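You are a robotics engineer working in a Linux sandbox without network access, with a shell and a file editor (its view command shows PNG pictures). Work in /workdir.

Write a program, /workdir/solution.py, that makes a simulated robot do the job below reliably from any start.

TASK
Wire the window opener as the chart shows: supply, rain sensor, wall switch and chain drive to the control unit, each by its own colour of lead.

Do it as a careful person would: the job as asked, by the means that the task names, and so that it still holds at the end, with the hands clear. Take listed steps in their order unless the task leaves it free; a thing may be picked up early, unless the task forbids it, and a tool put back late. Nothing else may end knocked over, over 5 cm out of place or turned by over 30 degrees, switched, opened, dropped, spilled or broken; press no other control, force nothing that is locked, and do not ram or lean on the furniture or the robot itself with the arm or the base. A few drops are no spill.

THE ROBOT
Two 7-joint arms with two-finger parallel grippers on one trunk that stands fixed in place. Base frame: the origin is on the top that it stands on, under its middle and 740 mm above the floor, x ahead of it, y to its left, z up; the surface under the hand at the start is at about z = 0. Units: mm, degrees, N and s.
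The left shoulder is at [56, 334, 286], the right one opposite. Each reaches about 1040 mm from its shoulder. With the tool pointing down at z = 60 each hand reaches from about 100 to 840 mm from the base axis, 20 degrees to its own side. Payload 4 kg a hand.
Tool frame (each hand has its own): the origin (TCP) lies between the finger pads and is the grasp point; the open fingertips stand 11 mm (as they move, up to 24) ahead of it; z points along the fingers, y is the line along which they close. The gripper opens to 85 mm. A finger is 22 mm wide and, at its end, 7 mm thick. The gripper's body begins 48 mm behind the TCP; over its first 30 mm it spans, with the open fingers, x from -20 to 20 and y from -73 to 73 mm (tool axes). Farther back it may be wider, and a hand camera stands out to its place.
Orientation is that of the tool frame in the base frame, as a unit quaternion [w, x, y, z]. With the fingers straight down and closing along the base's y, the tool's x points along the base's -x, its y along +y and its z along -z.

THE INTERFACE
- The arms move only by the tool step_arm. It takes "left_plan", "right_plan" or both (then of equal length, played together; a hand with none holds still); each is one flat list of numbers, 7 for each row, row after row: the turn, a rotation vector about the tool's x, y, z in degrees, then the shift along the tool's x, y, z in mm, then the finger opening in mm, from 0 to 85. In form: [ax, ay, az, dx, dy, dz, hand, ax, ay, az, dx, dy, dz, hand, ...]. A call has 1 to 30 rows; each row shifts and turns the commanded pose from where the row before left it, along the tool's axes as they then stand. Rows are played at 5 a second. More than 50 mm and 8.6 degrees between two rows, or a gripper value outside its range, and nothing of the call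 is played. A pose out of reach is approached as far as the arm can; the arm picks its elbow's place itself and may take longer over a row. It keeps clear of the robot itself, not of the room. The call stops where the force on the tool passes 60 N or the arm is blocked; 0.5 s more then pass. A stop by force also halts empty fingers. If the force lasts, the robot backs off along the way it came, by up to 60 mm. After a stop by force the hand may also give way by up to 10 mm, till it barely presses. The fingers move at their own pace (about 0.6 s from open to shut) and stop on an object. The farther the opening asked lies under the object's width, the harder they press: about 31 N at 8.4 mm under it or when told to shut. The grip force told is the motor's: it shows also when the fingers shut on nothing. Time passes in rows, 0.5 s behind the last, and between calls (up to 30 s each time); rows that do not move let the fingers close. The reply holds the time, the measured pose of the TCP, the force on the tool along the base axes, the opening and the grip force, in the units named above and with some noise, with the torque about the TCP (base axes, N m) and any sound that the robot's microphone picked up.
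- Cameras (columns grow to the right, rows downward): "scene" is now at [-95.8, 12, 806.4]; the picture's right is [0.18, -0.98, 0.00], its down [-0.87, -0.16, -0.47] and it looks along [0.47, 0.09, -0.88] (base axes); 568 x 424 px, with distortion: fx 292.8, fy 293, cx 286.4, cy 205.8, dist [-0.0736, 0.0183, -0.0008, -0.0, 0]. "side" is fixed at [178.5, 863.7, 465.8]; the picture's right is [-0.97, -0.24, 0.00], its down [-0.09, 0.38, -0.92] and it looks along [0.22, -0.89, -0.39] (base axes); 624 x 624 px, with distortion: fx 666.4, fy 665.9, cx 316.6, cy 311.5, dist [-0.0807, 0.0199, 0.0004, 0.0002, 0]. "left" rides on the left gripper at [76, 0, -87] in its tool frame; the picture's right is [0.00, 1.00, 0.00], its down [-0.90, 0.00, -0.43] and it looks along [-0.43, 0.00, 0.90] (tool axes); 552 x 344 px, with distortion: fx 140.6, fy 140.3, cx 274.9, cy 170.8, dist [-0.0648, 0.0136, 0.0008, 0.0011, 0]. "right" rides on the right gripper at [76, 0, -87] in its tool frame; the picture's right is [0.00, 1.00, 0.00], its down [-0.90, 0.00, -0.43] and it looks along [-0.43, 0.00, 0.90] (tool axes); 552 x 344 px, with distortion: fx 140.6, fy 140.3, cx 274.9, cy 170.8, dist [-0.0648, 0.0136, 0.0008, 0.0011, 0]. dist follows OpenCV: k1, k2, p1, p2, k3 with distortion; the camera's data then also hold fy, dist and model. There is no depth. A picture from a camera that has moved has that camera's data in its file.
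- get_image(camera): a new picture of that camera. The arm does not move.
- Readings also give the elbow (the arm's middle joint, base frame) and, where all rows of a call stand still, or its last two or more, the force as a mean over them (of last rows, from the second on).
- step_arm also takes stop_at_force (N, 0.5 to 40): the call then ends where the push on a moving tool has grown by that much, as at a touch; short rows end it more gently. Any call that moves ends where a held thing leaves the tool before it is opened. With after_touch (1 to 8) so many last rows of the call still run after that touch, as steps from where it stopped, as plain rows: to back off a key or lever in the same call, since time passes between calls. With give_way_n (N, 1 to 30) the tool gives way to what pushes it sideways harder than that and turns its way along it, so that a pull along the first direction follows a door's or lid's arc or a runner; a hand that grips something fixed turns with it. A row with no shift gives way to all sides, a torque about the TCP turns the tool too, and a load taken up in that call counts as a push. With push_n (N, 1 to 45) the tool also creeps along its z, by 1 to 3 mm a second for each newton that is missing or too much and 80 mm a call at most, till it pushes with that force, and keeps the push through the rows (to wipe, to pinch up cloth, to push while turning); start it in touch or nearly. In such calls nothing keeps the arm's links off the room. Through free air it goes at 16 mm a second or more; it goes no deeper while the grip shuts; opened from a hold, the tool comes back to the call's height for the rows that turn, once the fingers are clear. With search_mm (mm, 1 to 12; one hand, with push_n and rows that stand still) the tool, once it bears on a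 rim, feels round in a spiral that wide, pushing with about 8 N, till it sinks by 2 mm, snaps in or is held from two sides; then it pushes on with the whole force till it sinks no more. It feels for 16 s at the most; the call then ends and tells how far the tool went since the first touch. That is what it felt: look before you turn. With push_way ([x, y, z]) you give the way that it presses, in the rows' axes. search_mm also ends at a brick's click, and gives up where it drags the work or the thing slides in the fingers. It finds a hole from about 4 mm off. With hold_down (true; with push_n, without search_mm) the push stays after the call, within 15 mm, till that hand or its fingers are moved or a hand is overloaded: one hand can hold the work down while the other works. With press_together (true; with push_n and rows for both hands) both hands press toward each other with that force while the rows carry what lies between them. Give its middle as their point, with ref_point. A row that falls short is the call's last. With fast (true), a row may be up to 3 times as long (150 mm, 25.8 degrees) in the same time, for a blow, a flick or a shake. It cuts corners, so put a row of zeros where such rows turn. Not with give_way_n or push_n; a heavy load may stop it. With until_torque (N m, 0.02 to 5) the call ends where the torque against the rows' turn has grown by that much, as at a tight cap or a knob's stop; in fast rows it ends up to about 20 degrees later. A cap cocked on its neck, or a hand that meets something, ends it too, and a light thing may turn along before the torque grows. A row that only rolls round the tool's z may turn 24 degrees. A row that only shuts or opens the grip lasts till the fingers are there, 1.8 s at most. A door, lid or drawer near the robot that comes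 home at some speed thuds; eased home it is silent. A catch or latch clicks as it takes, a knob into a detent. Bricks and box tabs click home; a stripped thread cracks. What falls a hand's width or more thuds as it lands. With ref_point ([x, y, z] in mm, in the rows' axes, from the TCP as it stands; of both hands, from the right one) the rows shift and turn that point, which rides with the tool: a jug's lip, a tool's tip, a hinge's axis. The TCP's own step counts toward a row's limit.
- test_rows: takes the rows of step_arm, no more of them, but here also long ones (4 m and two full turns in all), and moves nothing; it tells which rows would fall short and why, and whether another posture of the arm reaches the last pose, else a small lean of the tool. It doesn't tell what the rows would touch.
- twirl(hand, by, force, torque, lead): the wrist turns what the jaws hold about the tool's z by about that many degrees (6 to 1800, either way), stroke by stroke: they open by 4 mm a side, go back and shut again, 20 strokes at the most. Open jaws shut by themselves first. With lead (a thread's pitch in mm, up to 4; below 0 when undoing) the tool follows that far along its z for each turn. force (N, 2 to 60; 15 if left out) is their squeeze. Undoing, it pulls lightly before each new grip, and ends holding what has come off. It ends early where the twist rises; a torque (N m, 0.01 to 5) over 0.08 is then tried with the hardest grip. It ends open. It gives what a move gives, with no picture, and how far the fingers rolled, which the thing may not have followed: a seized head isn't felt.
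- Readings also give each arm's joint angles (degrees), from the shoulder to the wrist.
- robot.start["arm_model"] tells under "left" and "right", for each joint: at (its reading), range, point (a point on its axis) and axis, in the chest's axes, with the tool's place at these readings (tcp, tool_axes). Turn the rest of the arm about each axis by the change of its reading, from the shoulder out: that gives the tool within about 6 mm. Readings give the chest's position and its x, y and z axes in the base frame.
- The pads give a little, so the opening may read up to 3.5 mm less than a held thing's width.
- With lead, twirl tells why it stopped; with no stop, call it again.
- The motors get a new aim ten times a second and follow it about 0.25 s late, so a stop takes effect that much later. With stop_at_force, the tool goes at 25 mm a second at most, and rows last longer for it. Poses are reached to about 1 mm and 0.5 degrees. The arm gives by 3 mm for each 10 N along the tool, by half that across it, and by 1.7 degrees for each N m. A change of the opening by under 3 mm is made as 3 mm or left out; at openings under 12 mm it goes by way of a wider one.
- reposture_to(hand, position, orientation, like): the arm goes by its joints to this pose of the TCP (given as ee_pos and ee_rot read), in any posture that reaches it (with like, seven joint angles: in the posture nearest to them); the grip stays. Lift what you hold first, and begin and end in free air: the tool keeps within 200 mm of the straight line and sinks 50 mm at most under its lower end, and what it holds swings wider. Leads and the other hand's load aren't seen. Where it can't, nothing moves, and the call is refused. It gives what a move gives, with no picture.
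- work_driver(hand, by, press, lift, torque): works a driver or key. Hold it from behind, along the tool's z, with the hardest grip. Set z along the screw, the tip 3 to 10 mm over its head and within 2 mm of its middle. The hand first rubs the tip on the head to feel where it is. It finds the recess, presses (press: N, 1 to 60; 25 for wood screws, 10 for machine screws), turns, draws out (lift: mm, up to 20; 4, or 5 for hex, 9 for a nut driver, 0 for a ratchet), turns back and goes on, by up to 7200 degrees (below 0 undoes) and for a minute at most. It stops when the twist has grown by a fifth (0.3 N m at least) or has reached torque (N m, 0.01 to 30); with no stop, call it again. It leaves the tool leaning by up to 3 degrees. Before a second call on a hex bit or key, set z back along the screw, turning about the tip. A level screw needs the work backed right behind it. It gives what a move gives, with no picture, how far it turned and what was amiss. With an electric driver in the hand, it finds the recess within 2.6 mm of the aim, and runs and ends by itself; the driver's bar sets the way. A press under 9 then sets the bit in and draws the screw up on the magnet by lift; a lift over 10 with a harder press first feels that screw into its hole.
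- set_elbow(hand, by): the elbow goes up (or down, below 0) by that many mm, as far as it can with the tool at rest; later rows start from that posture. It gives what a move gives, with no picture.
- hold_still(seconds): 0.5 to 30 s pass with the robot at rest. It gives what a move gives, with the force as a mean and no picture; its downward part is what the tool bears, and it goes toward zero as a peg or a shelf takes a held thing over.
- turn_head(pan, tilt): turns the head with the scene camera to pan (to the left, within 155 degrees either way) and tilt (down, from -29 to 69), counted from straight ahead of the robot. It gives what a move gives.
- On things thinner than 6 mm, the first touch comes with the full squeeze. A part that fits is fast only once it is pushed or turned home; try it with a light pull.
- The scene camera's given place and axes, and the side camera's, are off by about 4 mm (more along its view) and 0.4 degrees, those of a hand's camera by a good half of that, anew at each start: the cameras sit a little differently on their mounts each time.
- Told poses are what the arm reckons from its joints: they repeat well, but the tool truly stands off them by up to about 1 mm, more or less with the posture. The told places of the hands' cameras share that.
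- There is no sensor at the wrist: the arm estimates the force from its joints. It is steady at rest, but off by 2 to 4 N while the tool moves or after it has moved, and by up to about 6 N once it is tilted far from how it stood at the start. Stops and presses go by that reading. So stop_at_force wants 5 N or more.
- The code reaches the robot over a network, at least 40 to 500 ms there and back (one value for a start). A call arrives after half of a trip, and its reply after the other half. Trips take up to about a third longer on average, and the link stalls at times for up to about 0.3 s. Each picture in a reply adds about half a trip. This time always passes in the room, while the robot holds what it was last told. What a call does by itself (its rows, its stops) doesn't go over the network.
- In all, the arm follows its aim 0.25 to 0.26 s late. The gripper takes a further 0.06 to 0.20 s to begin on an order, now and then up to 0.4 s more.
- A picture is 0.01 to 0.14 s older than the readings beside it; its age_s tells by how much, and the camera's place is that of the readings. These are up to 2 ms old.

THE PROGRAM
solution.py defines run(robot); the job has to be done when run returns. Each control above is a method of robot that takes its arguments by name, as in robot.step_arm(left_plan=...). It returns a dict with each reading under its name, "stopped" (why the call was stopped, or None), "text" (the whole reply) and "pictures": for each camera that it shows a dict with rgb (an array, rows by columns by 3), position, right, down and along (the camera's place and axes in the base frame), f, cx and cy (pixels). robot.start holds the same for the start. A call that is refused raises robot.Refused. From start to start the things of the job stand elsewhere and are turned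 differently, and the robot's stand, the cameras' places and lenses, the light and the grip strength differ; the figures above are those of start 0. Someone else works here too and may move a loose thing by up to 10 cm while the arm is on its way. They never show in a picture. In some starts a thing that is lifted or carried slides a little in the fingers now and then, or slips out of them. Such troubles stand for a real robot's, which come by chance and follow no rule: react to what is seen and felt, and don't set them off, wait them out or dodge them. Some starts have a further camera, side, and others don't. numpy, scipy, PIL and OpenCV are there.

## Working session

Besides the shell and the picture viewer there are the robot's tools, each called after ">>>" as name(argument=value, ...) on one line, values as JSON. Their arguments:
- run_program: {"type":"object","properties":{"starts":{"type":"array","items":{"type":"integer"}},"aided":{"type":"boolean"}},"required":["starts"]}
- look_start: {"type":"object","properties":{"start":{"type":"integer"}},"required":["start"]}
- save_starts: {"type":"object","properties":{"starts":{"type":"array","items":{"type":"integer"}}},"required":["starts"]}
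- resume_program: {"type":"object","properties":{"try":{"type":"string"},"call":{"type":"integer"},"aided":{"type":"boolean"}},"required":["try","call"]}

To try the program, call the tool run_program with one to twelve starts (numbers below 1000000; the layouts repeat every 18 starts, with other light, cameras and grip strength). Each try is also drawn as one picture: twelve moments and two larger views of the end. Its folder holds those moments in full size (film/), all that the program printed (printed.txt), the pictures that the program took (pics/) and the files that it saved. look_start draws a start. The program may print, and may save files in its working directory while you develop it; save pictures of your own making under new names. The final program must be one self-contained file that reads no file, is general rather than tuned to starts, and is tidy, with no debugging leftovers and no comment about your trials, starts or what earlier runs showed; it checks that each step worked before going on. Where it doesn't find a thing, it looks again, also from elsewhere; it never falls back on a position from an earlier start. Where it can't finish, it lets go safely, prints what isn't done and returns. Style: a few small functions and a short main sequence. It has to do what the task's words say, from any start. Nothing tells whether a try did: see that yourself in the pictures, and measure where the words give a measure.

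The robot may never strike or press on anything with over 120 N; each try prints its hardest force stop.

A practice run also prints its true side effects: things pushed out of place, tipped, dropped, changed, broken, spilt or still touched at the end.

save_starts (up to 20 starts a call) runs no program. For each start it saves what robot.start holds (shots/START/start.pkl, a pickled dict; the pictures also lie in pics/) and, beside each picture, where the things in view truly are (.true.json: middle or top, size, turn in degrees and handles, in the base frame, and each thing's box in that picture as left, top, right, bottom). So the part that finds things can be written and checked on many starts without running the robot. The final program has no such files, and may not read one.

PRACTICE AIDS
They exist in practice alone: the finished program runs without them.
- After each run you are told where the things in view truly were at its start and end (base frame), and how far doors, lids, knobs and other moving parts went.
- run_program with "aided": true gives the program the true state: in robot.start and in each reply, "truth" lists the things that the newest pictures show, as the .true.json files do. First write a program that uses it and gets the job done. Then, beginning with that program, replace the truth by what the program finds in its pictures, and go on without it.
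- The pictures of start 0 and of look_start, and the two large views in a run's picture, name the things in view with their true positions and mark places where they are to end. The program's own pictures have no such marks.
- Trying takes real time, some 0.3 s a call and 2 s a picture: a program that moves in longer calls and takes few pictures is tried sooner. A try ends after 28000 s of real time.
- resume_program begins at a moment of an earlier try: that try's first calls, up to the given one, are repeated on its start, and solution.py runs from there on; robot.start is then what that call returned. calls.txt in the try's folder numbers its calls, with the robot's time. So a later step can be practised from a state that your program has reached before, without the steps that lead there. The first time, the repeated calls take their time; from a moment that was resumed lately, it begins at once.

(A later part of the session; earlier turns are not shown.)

```bash
cd /workdir; cp dev/main_v11.py solution.py; d=$(ls -d runs/036_*); grep -v "^# plugs" $d/log.txt | cut -c1-200 | head -110; cd dev; python3 sm.py '036_*' | cut -c1-220
```

```text
1 t358 step_ l n7 [391.2 185. 52.2 0.7 -0.3 13.8] F[-19 1 -3] g9.0 in[29.4 0.3 21.8]
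2 t360 step_ l n2 [390.4 184.5 52. 0.7 -0.3 13.7] F[0 0 0] g24.2
3 t362 step_ l n7 [367.6 181.2 57.1 1. -1.2 15.7] F[0 1 1] g24.2 stop_at_force
4 t370 step_ l n25 [368.9 179.2 249.2 1.1 -1.1 15.9] F[1 0 0] g24.2 stop_at_force
5 t374 step_ l n9 [412.8 476.2 430.9 21.7 0.2 -0.2] F[-1 1 1] g30.0 j[-9 10 17 74 -3 98 4]
6 t377 step_ l n11 [389.1 188. 134.2 0.3 -0. 11.9] F[0 0 1] g30.0
7 t379 step_ l n2 [389.2 186.8 134.3 0.3 -0. 11.9] F[-1 0 1] g21.8 in[14.1 1.9 101.4]
8 t383 step_ l n16 [387.7 185.9 54. -0.2 0.1 11.8] F[0 0 2] g21.8 in[32.3 0.8 23.1] stop_at_force
9 t384 step_ l n1 [387.6 186.2 53.9 -0.2 0.1 11.8] F[0 0 2] g21.8 in[32.4 1.1 23. ]
10 t385 step_ l n1 [388.8 184.9 54.9 0.5 0.1 12.3] F[-1 0 1] g21.8 in[30.8 0.2 24. ] stop_at_force
11 t385 step_ l n1 [388.7 184.9 54.9 0.4 0.1 12.3] F[-1 0 1] g21.8 in[30.9 0.1 24. ]
12 t386 step_ l n1 [388.3 186.1 55. 0.4 0.1 11.8] F[0 0 1] g21.8 in[31.5 1.3 23.9] stop_at_force
13 t387 step_ l n1 [388.1 186. 54.9 0.4 0.1 11.8] F[0 0 1] g21.8 in[31.7 1.2 23.9]
14 t388 step_ l n2 [388. 185.7 55. -0.3 0. 11.8] F[0 -2 0] g8.2 in[30.8 0.5 23.8]
15 t390 step_ l n5 [388.2 186.1 53.8 0.3 0.2 11.6] F[-6 -2 3] g8.2 in[31.9 1.3 22.7]
16 t392 step_ l n5 [388.2 186.4 53.8 0.2 -0.1 11.6] F[-12 -3 3] g8.2 in[31.9 0.5 22.7]
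17 t393 step_ l n5 [388.2 186.8 53.9 -0.2 0.3 11.4] F[-19 -3 3] g8.2 in[32. 0.7 22.6]
18 t395 step_ l n5 [388.7 187. 53.8 -0.2 -0.1 11.7] F[-25 -3 2] g8.2 in[31.4 0.8 22.6]
19 t396 step_ l n5 [389.8 186.7 54.2 0.3 0.2 11.4] F[-29 -2 2] g8.2 in[31.3 0.9 22.8]
20 t398 step_ l n5 [390.4 186.7 53.7 0. 0.1 11.6] F[-35 -4 1] g8.2 in[30.7 0.7 22.3]
21 t400 step_ l n5 [391.7 186.6 53.5 0. 0.2 11.5] F[-39 -3 1] g8.6 in[29.5 0.7 21.8]
22 t401 step_ l n5 [391.8 186.8 53.3 -0.4 -0.1 11.7] F[-45 -4 4] g8.6 in[29.4 0.6 21.7]
23 t404 step_ l n8 [390.9 185.4 54.5 0.5 -0.5 14.2] F[-9 -1 -5] g8.6 in[29.2 0.6 23.4]
# press (left,[396.5 185.8 54.6 0.1 0. 12. ],[-0.3 -1.9 0.5]) -> 44.80377148812027
# press_from_behind (left,G(-4,0,r0,t12,o24,d19.7),rain sensor) -> 44.80377148812027
24 t409 step_ l n24 [329.2 182.3 57.2 0.7 -1. 15.4] F[0 -1 1] g6.6 in[34.5 -0.5 28.4]
25 t410 step_ l n9 [329.7 182.3 54.8 0.7 -1. 15.4] F[0 -1 1] g6.6 in[33.9 -0.6 28.8] stop_at_force left hand out of reach, approached as far as the arm can: row 2 (row 2: joint 4 at its end (1 is at t
26 t411 step_ l n2 [329.8 182.2 54.8 0.7 -1. 15.5] F[0 -1 1] g24.2
27 t418 step_ l n7 [310.1 180.9 55.2 0.9 -0.7 14.9] F[0 0 0] g24.2 stop_at_force left hand out of reach, approached as far as the arm can: row 5 (row 5: joint 4 at its end (1 is at the shoulder); shor
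28 t426 step_ l n25 [310.7 181. 249.5 1.1 -0.6 14.9] F[0 1 0] g24.2 stop_at_force
29 t429 step_ l n10 [412.1 478.3 429.4 21.7 -0.3 -0.4] F[0 2 2] g30.0 j[-70 37 -100 72 -141 -111 141]
30 t430 step_ l n1 [411.8 476.8 430.4 22.3 0.4 0.5] F[0 2 1] g30.0 j[-70 37 -101 72 -140 -110 140]
# recheck (rain sensor) -> None
31 t433 step_ l n14 [385.8 37.7 135.8 -0.1 0.1 11.7] F[0 0 3] g30.0
32 t435 step_ l n2 [386.5 38.4 135.7 -0.1 0.1 11.7] F[-1 0 2] g21.8 in[19.8 -0.5 103.9]
33 t439 step_ l n17 [388.4 39.8 55.1 -0. -0.3 12.2] F[0 1 4] g21.8 in[33.9 0.7 25.8] stop_at_force
34 t439 step_ l n1 [388.5 40. 55. -0. -0.3 12.1] F[0 0 4] g21.8 in[33.9 0.9 25.7]
35 t441 step_ l n2 [387.9 39.9 55.5 -0.1 -0.3 12. ] F[-3 1 2] g7.0 in[34.4 0.7 26.3]
36 t442 step_ l n5 [388.2 39.5 55. 0.4 0.3 11.6] F[-9 2 5] g7.0 in[34.4 0.9 25.4]
37 t444 step_ l n5 [388.2 39.9 55.2 -0.5 -0.2 11.5] F[-16 2 5] g7.0 in[34.4 0.5 25.6]
38 t446 step_ l n5 [388.4 39.2 55.4 0.2 0.1 11.3] F[-23 2 4] g7.0 in[34.3 0.4 25.6]
39 t447 step_ l n5 [388.4 39.4 55.5 -0.3 0. 11.7] F[-28 2 4] g7.0 in[34. 0.2 25.9]
40 t449 step_ l n5 [389.3 39.2 55.3 0.1 0.3 11.8] F[-33 3 5] g7.0 in[33.2 0.4 25.6]
41 t450 step_ l n5 [392.4 39.4 55.4 0.2 -0. 11.8] F[-33 2 3] g8.6 in[30.3 0.5 24.1]
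42 t452 step_ l n5 [394.3 40.1 55.5 -0. -0.3 11.5] F[-36 2 4] g9.0 in[28.6 1. 23.7]
43 t454 step_ l n5 [394.4 39.8 55.5 0.5 0.1 11.3] F[-37 -2 2] g9.0 in[28.6 1.1 23.5]
44 t455 step_ l n5 [394.5 39.8 55.5 0.8 -0.1 11.5] F[-38 -1 5] g9.0 in[28.4 1.2 23.6]
45 t457 step_ l n5 [394.5 39.9 55.5 0.5 -0. 11.4] F[-37 -3 5] g9.0 in[28.4 1.1 23.6]
46 t459 step_ l n5 [394.4 39.7 55.1 0.6 0.4 11.3] F[-2 -1 0] g9.0 in[28.6 1.2 23.1] stops so far: 1 / stopped in row 5 (left): the arm was blocked
# press (left,[396.7 39.8 54.6 0.1 0. 12. ],[-2.6 1.2 2.3]) -> 35.20448424109906
# press_from_behind (left,G(-4,0,r0,t12,o24,d19.7),RAIN) -> 35.20448424109906
47 t460 step_ l n2 [394.2 39.4 55.7 0.6 0.3 11.3] F[0 -1 2] g24.6 stops so far: 1
48 t462 step_ l n7 [358.3 38.8 55.7 0.6 0.3 11.3] F[0 0 0] g24.6 stop_at_force stops so far: 1
49 t471 step_ l n25 [358.1 38. 249.3 0.6 0.3 11.3] F[-1 0 2] g24.6 stop_at_force stops so far: 1
50 t474 step_ l n12 [409.8 479. 431.2 21.9 -0.3 -0.1] F[-2 0 1] g30.4 j[-71 36 -100 72 -142 -110 142] stops so far: 1
51 t491 repos l n0 [411.3 478.1 430. 21.8 0. -0. ] F[-1 1 0] g30.4 j[-22 9 2 74 0 97 2] stops so far: 1
# recheck (RAIN) -> None
52 t0 get_i scene red[424, 87, 37] red[425, 300, 38] blu[378, 146, 14] blu[427, 39, 38] yel[361, -142, 8] yel[408, -151, 8] bla[225, -27, 8] bla[273, -24, 8]
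# open_sockets () -> (rain sensor,wall switch,SWITCH,chain drive,MOTOR)
# plan ((left,right),[-52.6 133.2 15.7],rain sensor) -> (left,G(-4,0,r0,t12,o24,d19.7),G(-4,0,r0,t12,o24,d19.7))
53 t496 step_ l n12 [354.6 139.6 135.2 16.1 -0.1 12. ] F[0 1 1] g30.4 stops so far: 1
54 t497 step_ l n1 [354.6 139.7 135.2 16.1 -0.1 12. ] F[0 1 1] g30.4 stops so far: 1
55 t0 get_i left
# clutter 16:17/17 8:13/14 0:16/15 -4:16/16 -8:16/16 -16:17/17 -26:17/17 -38:16/16 -50:10/7
# inspect (left,G(-4,0,r0,t12,o24,d19.7),[-52.6 133.2 15.7],blue) -> ([-65.7 130.2 10. ] q1.26,.)
# plan ((left),[-65.7 130.2 10. ],rain sensor,.) -> (left,G(-4,0,r0,t12,o24,d19.7),G(-4,0,r0,t12,o24,d19.7))
56 t499 step_ l n2 [412.4 152.2 119.5 10.2 0.1 12. ] F[0 0 2] g24.6 stops so far: 1
57 t500 step_ l n1 [412.3 152.2 119.5 10.2 0.1 12.1] F[-1 0 2] g24.6 stops so far: 1
58 t501 step_ l n4 [411.9 153.3 67. 10.2 0.1 12. ] F[-1 1 1] g24.6 stops so far: 1
59 t502 step_ l n1 [412.2 153. 67.3 10.2 0.1 12. ] F[-1 1 1] g24.6 stops so far: 1
60 t507 step_ l n21 [412.4 153.2 25.9 10. 0.1 12. ] F[0 -1 1] g24.6 stop_at_force stops so far: 1
61 t511 step_ l n16 [366.2 145.1 26.3 10.1 -0. 12.1] F[-1 1 1] g24.6 stop_at_force stops so far: 1
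# entry 44
# straddle (left,G(-4,0,r0,t12,o24,d19.7),[-65.7 130.2 10. ],44) -> None
62 t512 step_ l n2 [366.1 145.2 26.3 10.2 0.1 12. ] F[-1 1 1] g0.0 in[-36.3 12.5 7.9] stops so far: 1
63 t514 step_ l n2 [366.1 145.2 26.2 10.2 0.1 12. ] F[-1 1 2] g24.2 stops so far: 1
64 t523 step_ l n28 [367.3 146.3 249.8 10.1 -0. 12.1] F[0 0 2] g24.2 stop_at_force stops so far: 1
65 t526 step_ l n10 [413.1 477.3 429.3 22. -0.2 -0.2] F[-1 -1 1] g30.0 j[-18 10 7 74 -1 97 2] stops so far: 1
blue lead: the plug did not come up with the hand
66 t0 get_i scene red[424, 87, 37] red[425, 300, 38] blu[335, 127, 11] blu[427, 39, 38] yel[361, -142, 8] yel[408, -151, 8] bla[225, -27, 8] bla[273, -24, 8]
# open_sockets () -> (rain sensor,wall switch,SWITCH,chain drive,MOTOR)
# plan ((left,right),[-100.6 112.4 12.5],rain sensor) -> (left,G(-4,0,r0,t12,o24,d19.7),G(-4,0,r0,t12,o24,d19.7))
67 t530 step_ l n12 [302.6 121.2 134.2 12.5 0.4 11.7] F[0 0 2] g30.0 stops so far: 1
68 t531 step_ l n1 [302.9 121.6 134.6 12.6 0.3 11.6] F[-1 0 2] g30.0 stops so far: 1
69 t0 get_i left
# clutter 16:12/10 8:14/4 0:16/15 -4:16/16 -8:17/16 -16:18/17 -26:18/18 -38:17/17 -50:15/15
# inspect (left,G(-4,0,r0,t12,o24,d19.7),[-100.6 112.4 12.5],blue) -> ([-107.6 112.6 11.2] q1.29,.)
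# plan ((left),[-107.6 112.6 11.2],rain sensor,.) -> (left,G(-4,0,r0,t12,o21,d19.7),G(-4,0,r0,t12,o21,d19.7))
70 t532 step_ l n2 [339.1 129.5 120. 10.9 -0.3 12.3] F[-1 0 2] g20.7 in[-27.6 1.2 105.5] stops so far: 1
71 t533 step_ l n1 [339.2 129.4 119.9 10.9 -0.3 12.5] F[-1 -1 2] g20.7 in[-28.1 1. 105.3] stops so far: 1
72 t535 step_ l n4 [338.6 130.3 66.2 11.5 -0.1 11.7] F[0 1 2] g20.7 in[-15.3 2.4 53.2] stops so far: 1
73 t536 step_ l n1 [338.7 130.1 66.7 11.5 -0.1 11.7] F[0 0 2] g20.7 in[-15.5 2.2 53.7] stops so far: 1
74 t540 step_ l n20 [339.3 130.1 26.3 11.4 0.4 11.8] F[-1 0 2] g20.7 in[-7.7 1.3 14. ] stop_at_force stops so far: 1
75 t542 step_ l n6 [324.1 127. 26.6 11.5 -0.2 12.3] F[0 1 2] g20.7 in[-2.7 1.1 15.4] stop_at_force stops so far: 1
# entry 12
# straddle (left,G(-4,0,r0,t12,o21,d19.7),[-107.6 112.6 11.2],12) -> None
76 t543 step_ l n2 [323.7 127. 26.2 11.5 -0.2 12.3] F[-1 1 2] g20.7 in[-2. 0.2 15.1] stops so far: 1
77 t546 step_ l n7 [323.2 127.5 81.3 11.5 -0.2 11.9] F[-2 0 1] g20.7 in[-2.5 0.6 15.1] stop_at_force stops so far: 1
# pick (left,G(-4,0,r0,t12,o21,d19.7),[-107.6 112.6 11.2],.) -> G(-4,0,r0,t12,o21,d19.1)
# free_spot (left,G(-4,0,r0,t12,o21,d19.1),[-100.6 112.4 12.5],[-107.6 112.6 11.2],rain sensor) -> [338.4 173.3 26.2 0.1 0. 12. ]
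78 t549 step_ l n5 [339. 173. 66.6 0.1 -0.1 12.2] F[-1 -1 2] g20.7 in[-2.3 -0. 15.5] stop_at_force stops so far: 1
79 t552 step_ l n14 [339. 172.8 28.2 0. 0.5 12.3] F[-2 0 8] g20.7 in[-2.3 -0.1 15.1] stop_at_force stops so far: 1
80 t555 step_ l n2 [338.9 171.9 30. 0. 0.3 12.2] F[-1 0 1] g38.2 stops so far: 1
81 t564 step_ l n28 [340.6 172.6 247.2 0.2 0.4 12.3] F[0 1 1] g38.2 stop_at_force stops so far: 1
82 t567 step_ l n10 [412.7 478.6 428.6 21.7 -0.1 -0.2] F[0 0 2] g30.4 j[-16 10 9 74 -2 97 3] stops so far: 1
83 t0 get_i scene red[424, 87, 37] red[425, 300, 38] blu[351, 134, 11] blu[427, 39, 38] yel[361, -142, 8] yel[408, -151, 8] bla[225, -27, 8] bla[273, -24, 8]
# open_sockets () -> (rain sensor,wall switch,SWITCH,chain drive,MOTOR)
# plan ((left,right),[-83.9 119. 0. ],rain sensor) -> (left,G(-4,0,r0,t12,o24,d19.7),G(-4,0,r0,t12,o24,d19.7))
84 t572 step_ l n12 [322.1 134.5 135.5 0.2 -0.3 12.1] F[-1 0 1] g30.4 stops so far: 1
85 t573 step_ l n1 [321.2 133.1 134.3 0.2 -0.1 12.1] F[-1 0 1] g30.4 stops so far: 1
== 036_start90014
  52 rain s l [-66 130  10] -4,0,r0,t12,o24 g0.0/0.0 F1 q1.26 sweep44 <blue lead: the plug did not come up with the hand>
  66 rain s l [-108  113   11] -4,0,r0,t12,o21 q1.29 sweep12 lay
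  83 rain s l [-91 120   1] -4,0,r0,t12,o24 q1.31 lay
 102 rain s l [-90  76 -10] -4,0,r0,t12,o24 in[ 9  0 18] mv1 g19.9/19.9 F2 q1.34 sweep-28 lay
 120 rain s l [-88  32 -12] -4,0,r0,t12,o24 in[ 8  1 22] mv1 g15.2/15.2 F25 q1.30 snap press
 143 SWITCH l [ -32 -167   79] -8,0,r-16,t12,o24 in[ 9  0 27] mv1 g15.6/15.2 F21 q1.26 search snap press
 173 wall s r [-76  -8  46] -4,0,r0,t12,o24 in[ 5  0 21] mv1 g14.8/14.8 F25 q1.25 snap press
 201 chain  r [-167  -39   94] -4,0,r0,t12,o24 in[ 3  0 20] mv1 g15.2/14.8 F22 q1.30 snap press
 228 MOTOR  r [-215  -47   83] -4,0,r0,t12,o24 in[ 3  0 20] mv1 g15.2/14.8 F19 q1.30 snap press
 260  <8>
```

```bash
cd /workdir && md5sum solution.py dev/main_v11.py dev/main.py && diff dev/main_v11.py dev/main.py; wc -l dev/main.py; ls
```

```text
b3092916fbdbae070c825e83bceeab47  solution.py
b3092916fbdbae070c825e83bceeab47  dev/main_v11.py
18a32402ba4f24f9de57c395c566cf2d  dev/main.py
543c543
<         self.seated, self.refused, self.doubted = set(), set(), set()
---
>         self.seated, self.ever_seated, self.refused, self.doubted = set(), set(), set(), set()
753,755c753,758
<         """Pushes on, square and yielding sideways, till the plug snaps home or sticks; returns the hardest push."""
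<         ahead, hardest = arm.way((1, 0, 0)), 0
<         for _ in range(14):
---
>         """Pushes on, square and yielding sideways, till the plug sticks or has snapped and bottomed out.
> 
>         Returns the hardest push.
>         """
>         ahead, hardest, limit = arm.way((1, 0, 0)), 0, 42
>         for _ in range(16):
758c761
<             if load > (10 if arm.snapped else 46) or arm.gap < 1.5 or (arm.pose - home)[:3] @ ahead > 4:
---
>             if load > limit or arm.gap < 1.5 or (arm.pose - home)[:3] @ ahead > (8 if arm.snapped else 4):
759a763
>             limit = 18 if arm.snapped else limit
857c861
<         """Presses on whatever stands in a socket, which counts as open if nothing there bears the push."""
---
>         """Presses on whatever stands in a socket. A plug that bears the push but has never snapped is drawn out."""
864c868,869
<                     if self.press_from_behind(arm, grip, socket) > 30 or arm.snapped:
---
>                     borne = self.press_from_behind(arm, grip, socket) > 20
>                     if arm.snapped or borne and socket in self.ever_seated:
865a871,873
>                     elif borne:
>                         arm.shift(arm.way((-70, 0, 0)), 3)
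>                         arm.shift((0, 0, -25), 3, stop_at_force=8)
873a882
>         self.ever_seated |= self.seated
927 dev/main.py
dev
pics
runs
shots
solution.py
start0
tmp
```

```bash
cd /workdir && sed -n 1,470p dev/main.py
```

```text
"""Wires the window opener: each device to the control unit, by the lead that the chart gives it.

The head's camera finds the row of devices and the loose plugs, and the hands' cameras measure them closely.
Each plug is taken from above, carried to its socket and pushed in till it is heard to snap home.

Lengths are in mm, angles in degrees. A place is (x, y, yaw) on the table. A pose is
(x, y, z, yaw, roll, tilt) of a hand: at zero angles its fingers point down and its camera is ahead.
"""
from collections import Counter, namedtuple
from contextlib import suppress
from functools import cache
from itertools import product

import cv2
import numpy as np
from scipy.optimize import least_squares
from scipy.spatial.transform import Rotation

# The devices are screwed down in one row. Its frame has the origin under the middle of the control
# unit's socket face, x into that face and y to the left. A box is its low and its high corner.
DEVICES = [((0, 245, 0), (105, 325, 73)),       # supply
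           ((0, 140, 0), (76, 200, 72)),        # rain sensor
           ((0, -96, 0), (120, 96, 92)),        # control unit
           ((0, -198, 0), (66, -132, 74)),      # wall switch
           ((0, -418, 0), (42, -236, 69))]      # chain drive
CHAIN = ((0, -395, 0), (42, -350, 115))
CHART = ((150, -210, 0), (300, 210, 410))
MAST = ((-70, -55, 0), (75, 55, 250))           # in the base frame
PLUG = ((-14, -7.5, -7.5), (14, 7.5, 7.5))      # its body; the pin points along x

Socket = namedtuple('Socket', 'name colour y pin')
SOCKETS = [Socket('supply', 'red', 285, 10), Socket('POWER', 'red', 72, 10),
           Socket('rain sensor', 'blue', 170, 14), Socket('RAIN', 'blue', 24, 14),
           Socket('wall switch', 'yellow', -165, 14), Socket('SWITCH', 'yellow', -24, 14),
           Socket('chain drive', 'black', -270, 10), Socket('MOTOR', 'black', -72, 10)]
SOCKET_Z, LYING_Z, TRAVEL_Z, CLEAR_Z = 38, 7.5, 135, 250
FINGERTIP, WRIST = 24, 310                      # ahead of and behind the TCP
PLAIN_MATCH = 1.2                               # of a plug that lies flat and in full view
GIVE = .5                                       # mm that the arm yields for each newton of a push

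# A hold on a plug: how far ahead of its middle, the hand's angles to it, the fingers' opening
# beforehand, and how far ahead of the TCP the plug's axis lies.
Grip = namedtuple('Grip', 'along flip roll tilt opening depth')
Plug = namedtuple('Plug', 'place match')
Way = namedtuple('Way', 'arm grip onward')      # onward: the grip at the socket, if it can go there at once


class Setback(Exception):
    """A step that didn't work and can be tried anew."""


class NoPlug(Setback):
    """No loose plug of a lead is to be seen."""


class Halt(Exception):
    """Something that ends the job."""


# ---------------------------------------------------------------- geometry

def grid(*ranges):
    return np.stack(np.meshgrid(*ranges, indexing='ij'), -1).reshape(-1, len(ranges)).astype(float)


def filling(box, counts=(2, 2, 2), inset=0):
    return grid(*[np.linspace(low + inset, high - inset, n) for low, high, n in zip(*box, counts)])


def wrap(angle):
    return (angle + 180) % 360 - 180


def placed(places, points):
    """Takes points from the frame of a place, or of many places, to the base frame."""
    x, y, yaw = np.moveaxis(np.asarray(places, float)[..., None], -2, 0)
    u, v, z = np.reshape(points, (-1, 3)).T
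    c, s = np.cos(np.radians(yaw)), np.sin(np.radians(yaw))
    return np.stack([x + c * u - s * v, y + s * u + c * v, z + 0 * x], -1)


def within(place, points):
    """Takes points from the base frame to the frame of a place."""
    return placed((0, 0, -place[2]), np.subtract(points, (place[0], place[1], 0)))


def place_from(frame, place):
    return np.r_[placed(frame, (place[0], place[1], 0))[0, :2], place[2] + frame[2]]


def seated_box(socket):
    return (-42, socket.y - 7.5, SOCKET_Z - 7.5), (0, socket.y + 7.5, SOCKET_Z + 7.5)


def axes(pose):
    """The tool's axes, as columns."""
    return Rotation.from_euler('ZXY', (pose[3], pose[4], -pose[5]), degrees=True).as_matrix() * (1, -1, -1)


def at_height(pose, z):
    return np.r_[pose[:2], z, pose[3:]]


def outline(pose, opening):
    """Points on the outside of the gripper."""
    h = opening / 2
    tiers = [(11, h + 7, FINGERTIP), (11, h + 8, -10), (20, h + 14, -18), (14, h + 33, -22),
             (14, h / 2 + 52, -43), (20, 30, -48), (14, 70, -65), (40, 40, -80)]
    corners = np.linspace(tiers[:-1], tiers[1:], 4).reshape(-1, 1, 3)
    return pose[:3] + (corners * grid([-1, 0, 1], np.linspace(-1, 1, 9), [1])).reshape(-1, 3) @ axes(pose).T


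def holding(grip, place, z):
    """The hand's pose when the plug that it holds is at this place and height."""
    pose = np.r_[placed(place, (grip.along, 0, z))[0], place[2] + grip.flip, grip.roll, grip.tilt]
    pose[:3] -= grip.depth * axes(pose)[:, 2]
    return pose


def low_grip(along, flip, roll, tilt, opening):
    """The grip on a lying plug that has the fingertips just clear of the table."""
    x, y, z = np.abs(axes((0, 0, 0, 0, roll, tilt))[2])
    tips = 1 + 11 * x + (opening / 2 + 7) * y
    return Grip(along, flip, roll, tilt, opening, FINGERTIP + (tips - LYING_Z) / z)


PLAIN_GRIP = low_grip(-4, 0, 0, 12, 24)


def awkwardness(grip):
    """How far a grip departs from the plain one."""
    lean = -12 if abs(grip.flip) > 90 else 12
    return (abs(grip.along + 4) / 4 + abs(grip.flip) / 60 + abs(grip.roll) / 2.5 + abs(grip.tilt - lean) / 6
            + abs(grip.opening - 24) / 2 + max(grip.depth - 24, 0) + 8 * (grip.along < -30) + 8 * bool(grip.flip % 180))


def ranked_grips():
    """Grips with their costs: on the plug, on the cable behind it and, last, askew on either."""
    rolls, tilts = (0, 8, -8, 16, -16, 20, -20, 24, -24, 28, -28), (12, 22, 32, 0, -12, -22, -32)
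    grips = [low_grip(*choice) for choice in (
        *product((-4, -8, 0, 8, 16, -16, -26), (0, 180), rolls, tilts, (24, 21)),
        *product((-38, -50), (0, 180), [0], (12, 0, -12), [24]),
        *product((0, -22, -38, -50), (45, -45, 135, -135), (0, 8, -8), tilts, [38]))]
    return [(awkwardness(grip), grip) for grip in grips
            if grip.depth + abs(grip.roll) / 8 < (30 if grip.along > -20 else 25 if grip.along > -30 else 22)]


def entries(along, opening, clutter):
    """Where the open fingers may come down to slide along a plug to their grip, with costs, the best first."""
    return sorted((clutter(at, opening) + abs(at - along) / 15 + (at < along), at)
                  for at in (along, *range(-52, 45, 8)))


def apart(place, points):
    return np.linalg.norm(np.reshape(points, (-1, 2)) - place[:2], axis=1)


def snagged(place, along, snags):
    """How many grips have failed at this part of a plug."""
    return sum(apart(placed(place, (along, 0, 0))[0], snags) < 9)


def intrusion(place, points, radius):
    return radius - apart(place, points).min(initial=radius)


# ---------------------------------------------------------------- seeing

def ramp(value, low, high):
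    return np.clip((value - low) / (high - low), 0, 1).astype(np.float32)


class View:
    """A picture and its camera; mount corrects the camera's place and axes."""

    def __init__(self, picture, mount=np.zeros(6)):
        self.picture, self.mount = picture, mount
        self.rgb = np.asarray(picture['rgb'], np.float32)

    def project(self, points):
        p = self.picture
        local = (points - p['position']) @ np.stack([p['right'], p['down'], p['along']], 1) - self.mount[:3]
        local = local @ Rotation.from_rotvec(self.mount[3:], degrees=True).as_matrix()
        x, y = np.moveaxis(np.clip(local[..., :2] / np.maximum(local[..., 2:], 1), -4, 4), -1, 0)
        k1, k2, p1, p2, k3 = p['dist']
        r = x * x + y * y
        gain = 1 + r * (k1 + r * (k2 + r * k3))
        return np.stack([p['cx'] + p['f'] * (x * gain + 2 * p1 * x * y + p2 * (r + 2 * x * x)),
                         p['cy'] + p['fy'] * (y * gain + 2 * p2 * x * y + p1 * (r + 2 * y * y))], -1)

    def sample(self, image, points):
        return cv2.remap(image, self.project(points).astype(np.float32), None, cv2.INTER_LINEAR)

    def blank(self, image, points):
        """Clears the part of an image that a convex thing covers."""
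        hull = cv2.convexHull(np.rint(self.project(points)).astype(np.int32))
        cv2.fillConvexPoly(image, hull, 0)
        cv2.polylines(image, [hull], True, 0, 2)

    def uncovered(self, things):
        """An image of where the picture is not taken up by any of these convex things."""
        image = np.ones(self.rgb.shape[:2], np.float32)
        for points in things:
            points = points[(points - self.picture['position']) @ self.picture['along'] > 10]
            if len(points):
                self.blank(image, points)
        return image

    def colours(self, table):
        """Red, green, blue and brightness, relative to the table's at the given points."""
        seen = self.sample(self.rgb, table[None])[0]
        seen = seen[seen.sum(1) >= np.median(seen.sum(1)[seen.sum(1) > 0])]
        relative = self.rgb / np.median(seen, 0)
        return *np.moveaxis(relative, -1, 0), relative.max(-1) + .02


def score(view, parts, places):
    """How well a model matches at each place. Its parts are (image, points, weight)."""
    return np.concatenate([
        sum(weight * view.sample(image, placed(some, points)).mean(1) for image, points, weight in parts)
        for some in np.array_split(places, 1 + len(places) // 10000)])


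def refine(view, parts, place, step):
    """The place nearby where a model matches best, and its score."""
    for scale in (1, 1, .5, .25, .12):
        places = place + grid(*[range(-2, 3)] * 3) * step * scale
        scores = score(view, parts, places)
        place = places[scores.argmax()]
    return place, scores.max()


def best_match(view, parts, places, step):
    """Refines the most promising of these places; returns the best and its score."""
    promising = places[np.argsort(-score(view, parts, places))[:8]]
    return max((refine(view, parts, place, step) for place in promising), key=lambda fit: fit[1])


def find_row(view):
    """The place of the row of devices, told by their colours and edges, or None."""
    r, g, b, bright = view.colours(grid(range(150, 500, 10), range(-250, 250, 10), [0]))
    dark = 1 - ramp(bright, .3, .6)
    blue = ramp((np.maximum(g, b) - r) / bright, .25, .5) * (1 - dark)
    table = (1 - ramp(np.abs(b - r) / bright, .06, .18)) * (1 - dark)
    grey = (1 - table) * (1 - dark) * (1 - blue)
    supply, sensor, *others = [filling(box, (3, 3, 2), 4) for box in DEVICES]
    parts = [(dark, supply, 1), (blue, sensor, 1), (grey, np.vstack(others), 1),
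             (table, grid([-12, -60], range(-400, 330, 45), [0]), 1)]
    places = grid(range(250, 800, 25), range(-350, 350, 25), range(-120, 121, 8))
    row, quality = best_match(view, parts, places, (8, 8, 2))
    slopes = np.gradient(cv2.GaussianBlur(np.log(view.rgb + 20), (0, 0), 1), axis=(0, 1))
    rims = np.vstack([filling(((x0, y0, top), (x1, y1, top)), counts)
                      for (x0, y0, _), (x1, y1, top) in DEVICES for counts in ((2, 14, 1), (10, 2, 1))])
    parts.append((np.sqrt(np.hypot(*slopes).mean(-1)), rims, 20))
    return refine(view, parts, row, (4, 4, .8))[0] if quality > 2.8 else None


def dark_dots(view):
    """The pixels of small dark spots that have a brighter ring all round."""
    grey = cv2.GaussianBlur(np.log(view.rgb.mean(-1) + 20), (0, 0), .8)
    ring = cv2.circle(np.zeros((11, 11), np.uint8), (5, 5), 5, 1)
    depth = cv2.erode(grey, ring) - grey
    alone = depth > .6 * (cv2.dilate(grey, ring) - grey)
    dots = []
    for y, x in np.argwhere(alone & (depth > .07) & (depth == cv2.dilate(depth, np.ones((5, 5))))):
        patch = cv2.getRectSubPix(grey, (7, 7), (float(x), float(y)))
        m = cv2.moments(np.maximum(grey[y, x] + .6 * depth[y, x] - patch, 0))
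        dots.append((x - 3 + m['m10'] / m['m00'], y - 3 + m['m01'] / m['m00']))
    return np.array(dots or [(0, 0)])


def fit_sockets(views, row):
    """Fits the row's place and a hand camera's mount to the holes; also counts the holes that fit."""
    holes = [(0, socket.y, SOCKET_Z) for socket in SOCKETS]
    dots = [dark_dots(view) for view in views]

    def misses(place, mount):
        out = []
        for view, seen in zip(views, dots):
            view.mount = mount
            pixels = view.project(placed(place, holes))
            out.append(pixels - seen[np.linalg.norm(pixels[..., None, :] - seen, axis=-1).argmin(-1)])
        return np.concatenate(out, -2)

    places = row + grid(range(-24, 25, 3), range(-24, 25, 3), [-1, 0, 1])
    fit = np.r_[places[np.exp(-(misses(places, np.zeros(6)) ** 2).sum(-1) / 60).sum(-1).argmax()], np.zeros(6)]
    for gate in (12, 3, 1.2):
        near = np.linalg.norm(misses(fit[:3], fit[3:]), axis=-1) < gate
        fit = least_squares(lambda x: np.r_[misses(x[:3], x[3:])[near].ravel(), .1 * x[3:6], x[6:]],
                            fit, loss='soft_l1', f_scale=.5).x
    return fit[:3], fit[3:], near.sum()


def lead_maps(view, row):
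    """For each colour of lead, an image of its tint: 0 or less off the lead, 1 or more where it fills the pixel."""
    table = placed(row, grid(range(-320, 0, 4), range(-400, 400, 4), [0]))
    work = np.vstack([table, placed(row, grid([-22, -14], range(-290, 310, 3), [SOCKET_Z]))])
    r, g, b, bright = view.colours(table)
    ground = np.minimum(cv2.morphologyEx(bright, cv2.MORPH_CLOSE, np.ones((31, 31))), 1)
    tints = {'red': r - g, 'blue': b - g, 'yellow': np.minimum(r, g) - b}
    tints['black'] = (ground - bright) * (1 - ramp(np.maximum.reduce(list(tints.values())) / ground, .05, .2))
    maps = {}
    for colour, tint in tints.items():
        tint = cv2.GaussianBlur(tint / np.maximum(ground, .4), (0, 0), .6)
        if colour == 'black':
            maps[colour] = (tint - .3) / .42
        else:
            maps[colour] = (tint / max(view.sample(tint, work[None]).max(), .3) - .2) / .55
    return maps


class Overhead(View):
    """The table in front of the row as from straight above, in the row's frame and at 1 mm a pixel.

    It holds what all its views agree on, so that cables in the air drop out, while a part that is
    covered in one view is filled in from the others.
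    """
    TABLE = grid(range(-420, 0), range(-480, 480), [LYING_Z])

    def __init__(self):
        self.seen, self.possible, self.tints = {}, {}, {}

    def project(self, points):
        return (points - self.TABLE[0])[..., 1::-1]

    def add(self, view, row, seated, hands):
        """Takes in a view, less what the devices, the seated plugs and the hands cover."""
        tints = lead_maps(view, row)
        maps = {colour: ramp(tint, 0, 1) for colour, tint in tints.items()}
        coloured = maps['red'] + maps['blue'] + maps['yellow']
        points = placed(row, self.TABLE).reshape(420, -1, 3)
        rays = view.picture['position'] - points
        steep = ramp(rays[..., 2] / np.linalg.norm(rays, axis=-1), .55, .6)
        for colour, image in maps.items():
            boxes = DEVICES + [CHAIN] + [seated_box(socket) for socket in seated if socket.colour == colour]
            uncovered = view.uncovered([placed(row, filling(box, inset=-3)) for box in boxes] + [filling(MAST)] + hands)
            crossed = np.clip(2 * (coloured - image * (colour != 'black')), 0, 1)
            bridged = np.minimum(cv2.morphologyEx(image, cv2.MORPH_CLOSE, np.ones((7, 7))), crossed)
            seen = steep * view.sample(uncovered * np.maximum(image, bridged), points)
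            bare = 1 - np.maximum(image, cv2.dilate(crossed, np.ones((5, 5))))
            absent = steep * view.sample(uncovered * bare, points)
            self.tints[colour] = view.sample(tints[colour], points)
            self.seen[colour] = np.maximum(self.seen.get(colour, 0), seen)
            self.possible[colour] = np.minimum(self.possible.get(colour, 1), 1 - absent)

    def lead(self, colour):
        return np.minimum(self.seen[colour], self.possible[colour])

    def things(self):
        """An image of all the leads. As shadows are dark too, only the black one's plugs and darkest parts count."""
        free = 1 - ramp(self.seen['black'], .6, .9)
        for plug in self.plugs('black'):
            if plug.match > .85:
                self.blank(free, placed(plug.place, filling(PLUG)))
        return 1 - free + self.seen['red'] + self.seen['blue'] + self.seen['yellow']

    def clutter(self, things, place, snags):
        """A measure of what is in the way of the open fingers beside a plug: these things and earlier snags."""
        self.blank(things, placed(place, filling(PLUG, inset=-2)))

        @cache
        def measure(along, opening):
            sides = opening / 2 + np.arange(-1, 11, 1.5)
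            footprint = grid(np.arange(-14, 14.5, 2) + along, np.r_[sides, -sides], [0])
            seen = self.sample(things, placed(place, footprint)[None])
            return 14 * ramp(np.percentile(seen, 97), .2, .5) + 20 * seen.mean() + 2 * snagged(place, along, snags)

        return measure

    def plugs(self, colour, middle=(-190, 0), span=(190, 440)):
        """Up to two plugs of a colour that lie on a part of the table."""
        image = self.lead(colour)
        spots = grid(*[np.arange(m - s, m + s, 4) for m, s in zip(middle, span)], [0])
        body, tail = filling(PLUG, (8, 5, 1), 1.5), grid(range(-30, -14, 3), [0], [0])
        beside = np.vstack([grid([-10, -3, 4, 11], [-12, 12], [0]), grid([-21, -28], [-9, 9], [0])])
        ahead = grid([18, 22], [-6, 0, 6], [0])
        parts = [(image, body, 1), (image, tail, .4), (image, ahead, -.5), (image, beside, -.5)]
        found = []
        for _ in range(2):
            spots = spots[self.sample(image, spots[:, None] + grid([-4, 4], [-4, 4], [0])).mean(1) > .3]
            if not len(spots):
                break
            places = (spots[:, None] + grid([0], [0], range(0, 360, 20))).reshape(-1, 3)
            place, match = best_match(self, parts, places, (1.5, 1.5, 5))
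            if match > .6:
                found.append(Plug(np.r_[place[:2], wrap(place[2])], match))
            self.blank(image, placed(place, np.vstack([filling(PLUG, inset=-1), tail])))
        return found

    def cable(self, colour, place):
        """Follows the cable away from a plug; returns places on it that point back, the near and clear ones first."""
        disc = cv2.getStructuringElement(cv2.MORPH_ELLIPSE, (19, 19))
        ridges = cv2.morphologyEx(self.tints[colour], cv2.MORPH_TOPHAT, disc)
        line = [(ramp(ridges, .05, .35), grid(range(0, 10, 2), [-1, 0, 1], [0]), 1)]
        turns = grid([0], [0], range(-30, 31, 6))
        paths, gains = grid(place[:1], place[1:2], range(0, 360, 10))[:, None], np.zeros(36)
        for _ in range(16):
            steps = (paths[:, -1, None] + turns).reshape(-1, 3)
            steps[:, :2] = placed(steps, (-10, 0, 0))[:, 0, :2]
            gains = (gains[:, None] - (turns[:, 2] / 80) ** 2).ravel() + score(self, line, steps)
            order = np.argsort(-gains)
            best = order[np.sort(np.unique(steps[order] // (2, 2, 10), axis=0, return_index=True)[1])[:2000]]
            paths, gains = np.hstack([paths[best // len(turns)], steps[best, None]]), gains[best]
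        spots = paths[0, 5:-2]
        beside = [(self.things(), grid(range(-12, 13, 4), [-24, -18, -12, -8, 8, 12, 18, 24], [0]), 1)]
        costs = .02 * np.arange(len(spots)) + 2 * score(self, beside, spots) - .2 * score(self, line, spots)
        return spots[np.argsort(costs)]


def looks_empty(view, row, socket):
    """Whether a socket has no plug of its colour standing out from it."""
    parts = [(ramp(lead_maps(view, row)[socket.colour], 0, 1), grid(range(-44, -14, 4), [socket.y], [SOCKET_Z]), 1)]
    return score(view, parts, np.array([place_from(row, (0, y, 0)) for y in range(-8, 9, 2)])).max() < .25


# ---------------------------------------------------------------- moving

class Arm:
    """One arm: its latest readings, its moves and its own measure of where the row is."""

    def __init__(self, robot, name):
        self.robot, self.name = robot, name
        self.shoulder = np.add(robot.start['arm_model'][name]['point'][1], robot.start['chest position'])
        self.row, self.mount, self.home = None, np.zeros(6), None
        self.snapped = self.popped = False
        self.read(robot.start)
        self.opening = min(85, self.gap)

    def read(self, reply):
        """Takes in a reply; tells whether the call ran to its end."""
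        w, x, y, z = reply[self.name + '_ee_rot']
        turn = Rotation.from_matrix(Rotation.from_quat((x, y, z, w)).as_matrix() * (1, -1, -1))
        self.pose = np.r_[reply[self.name + '_ee_pos'], turn.as_euler('ZXY', degrees=True) * (1, 1, -1)]
        self.force, self.gap = np.array(reply[self.name + '_ft_force']), reply[self.name + '_finger_gap']
        self.joints = np.array(reply[self.name + '_joint angles'])
        self.snapped |= 'snap' in reply['text']
        self.popped |= 'pop' in reply['text']
        self.sank = 'it sank' in reply['text']
        return not reply['stopped']

    def play(self, rows, **options):
        """Plays rows; tells whether they ran to their end."""
        return all(self.read(self.robot.step_arm(**{self.name + '_plan': np.ravel(rows[i:i + 30]).tolist()}, **options))
                   for i in range(0, len(rows), 30))

    def reach(self, pose):
        """The wrist's distance from the shoulder and its bearing from there."""
        line = pose[:3] - WRIST * axes(pose)[:, 2] - self.shoulder
        return np.linalg.norm(line), np.degrees(np.arctan2(line[1], line[0]))

    def reaches(self, pose):
        distance, bearing = self.reach(pose)
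        return 272 < distance < 705 and abs(wrap(pose[3] - bearing)) < 150

    def unwound(self, pose):
        """The same pose, with the yaw counted so that the wrist's roll stays within its range."""
        bearing = self.reach(pose)[1]
        return np.r_[pose[:3], bearing + wrap(pose[3] - bearing), pose[4:]]

    def rows(self, start, end, step):
        count = 1 + int(max(np.linalg.norm((end - start)[:3]) / step, np.linalg.norm((end - start)[3:]) / 7))
        poses = np.linspace(start, end, count + 1)
        return [[*Rotation.from_matrix(axes(a).T @ axes(b)).as_rotvec(degrees=True),
                 *(b - a)[:3] @ axes(a), self.opening] for a, b in zip(poses, poses[1:])]

    def shift(self, by, step=40, **options):
        return self.play(self.rows(self.pose, self.pose + np.r_[by, 0, 0, 0], step), **options)

    def move(self, pose, step=40, **options):
        return self.play(self.rows(self.unwound(self.pose), self.unwound(pose), step), **options)
```

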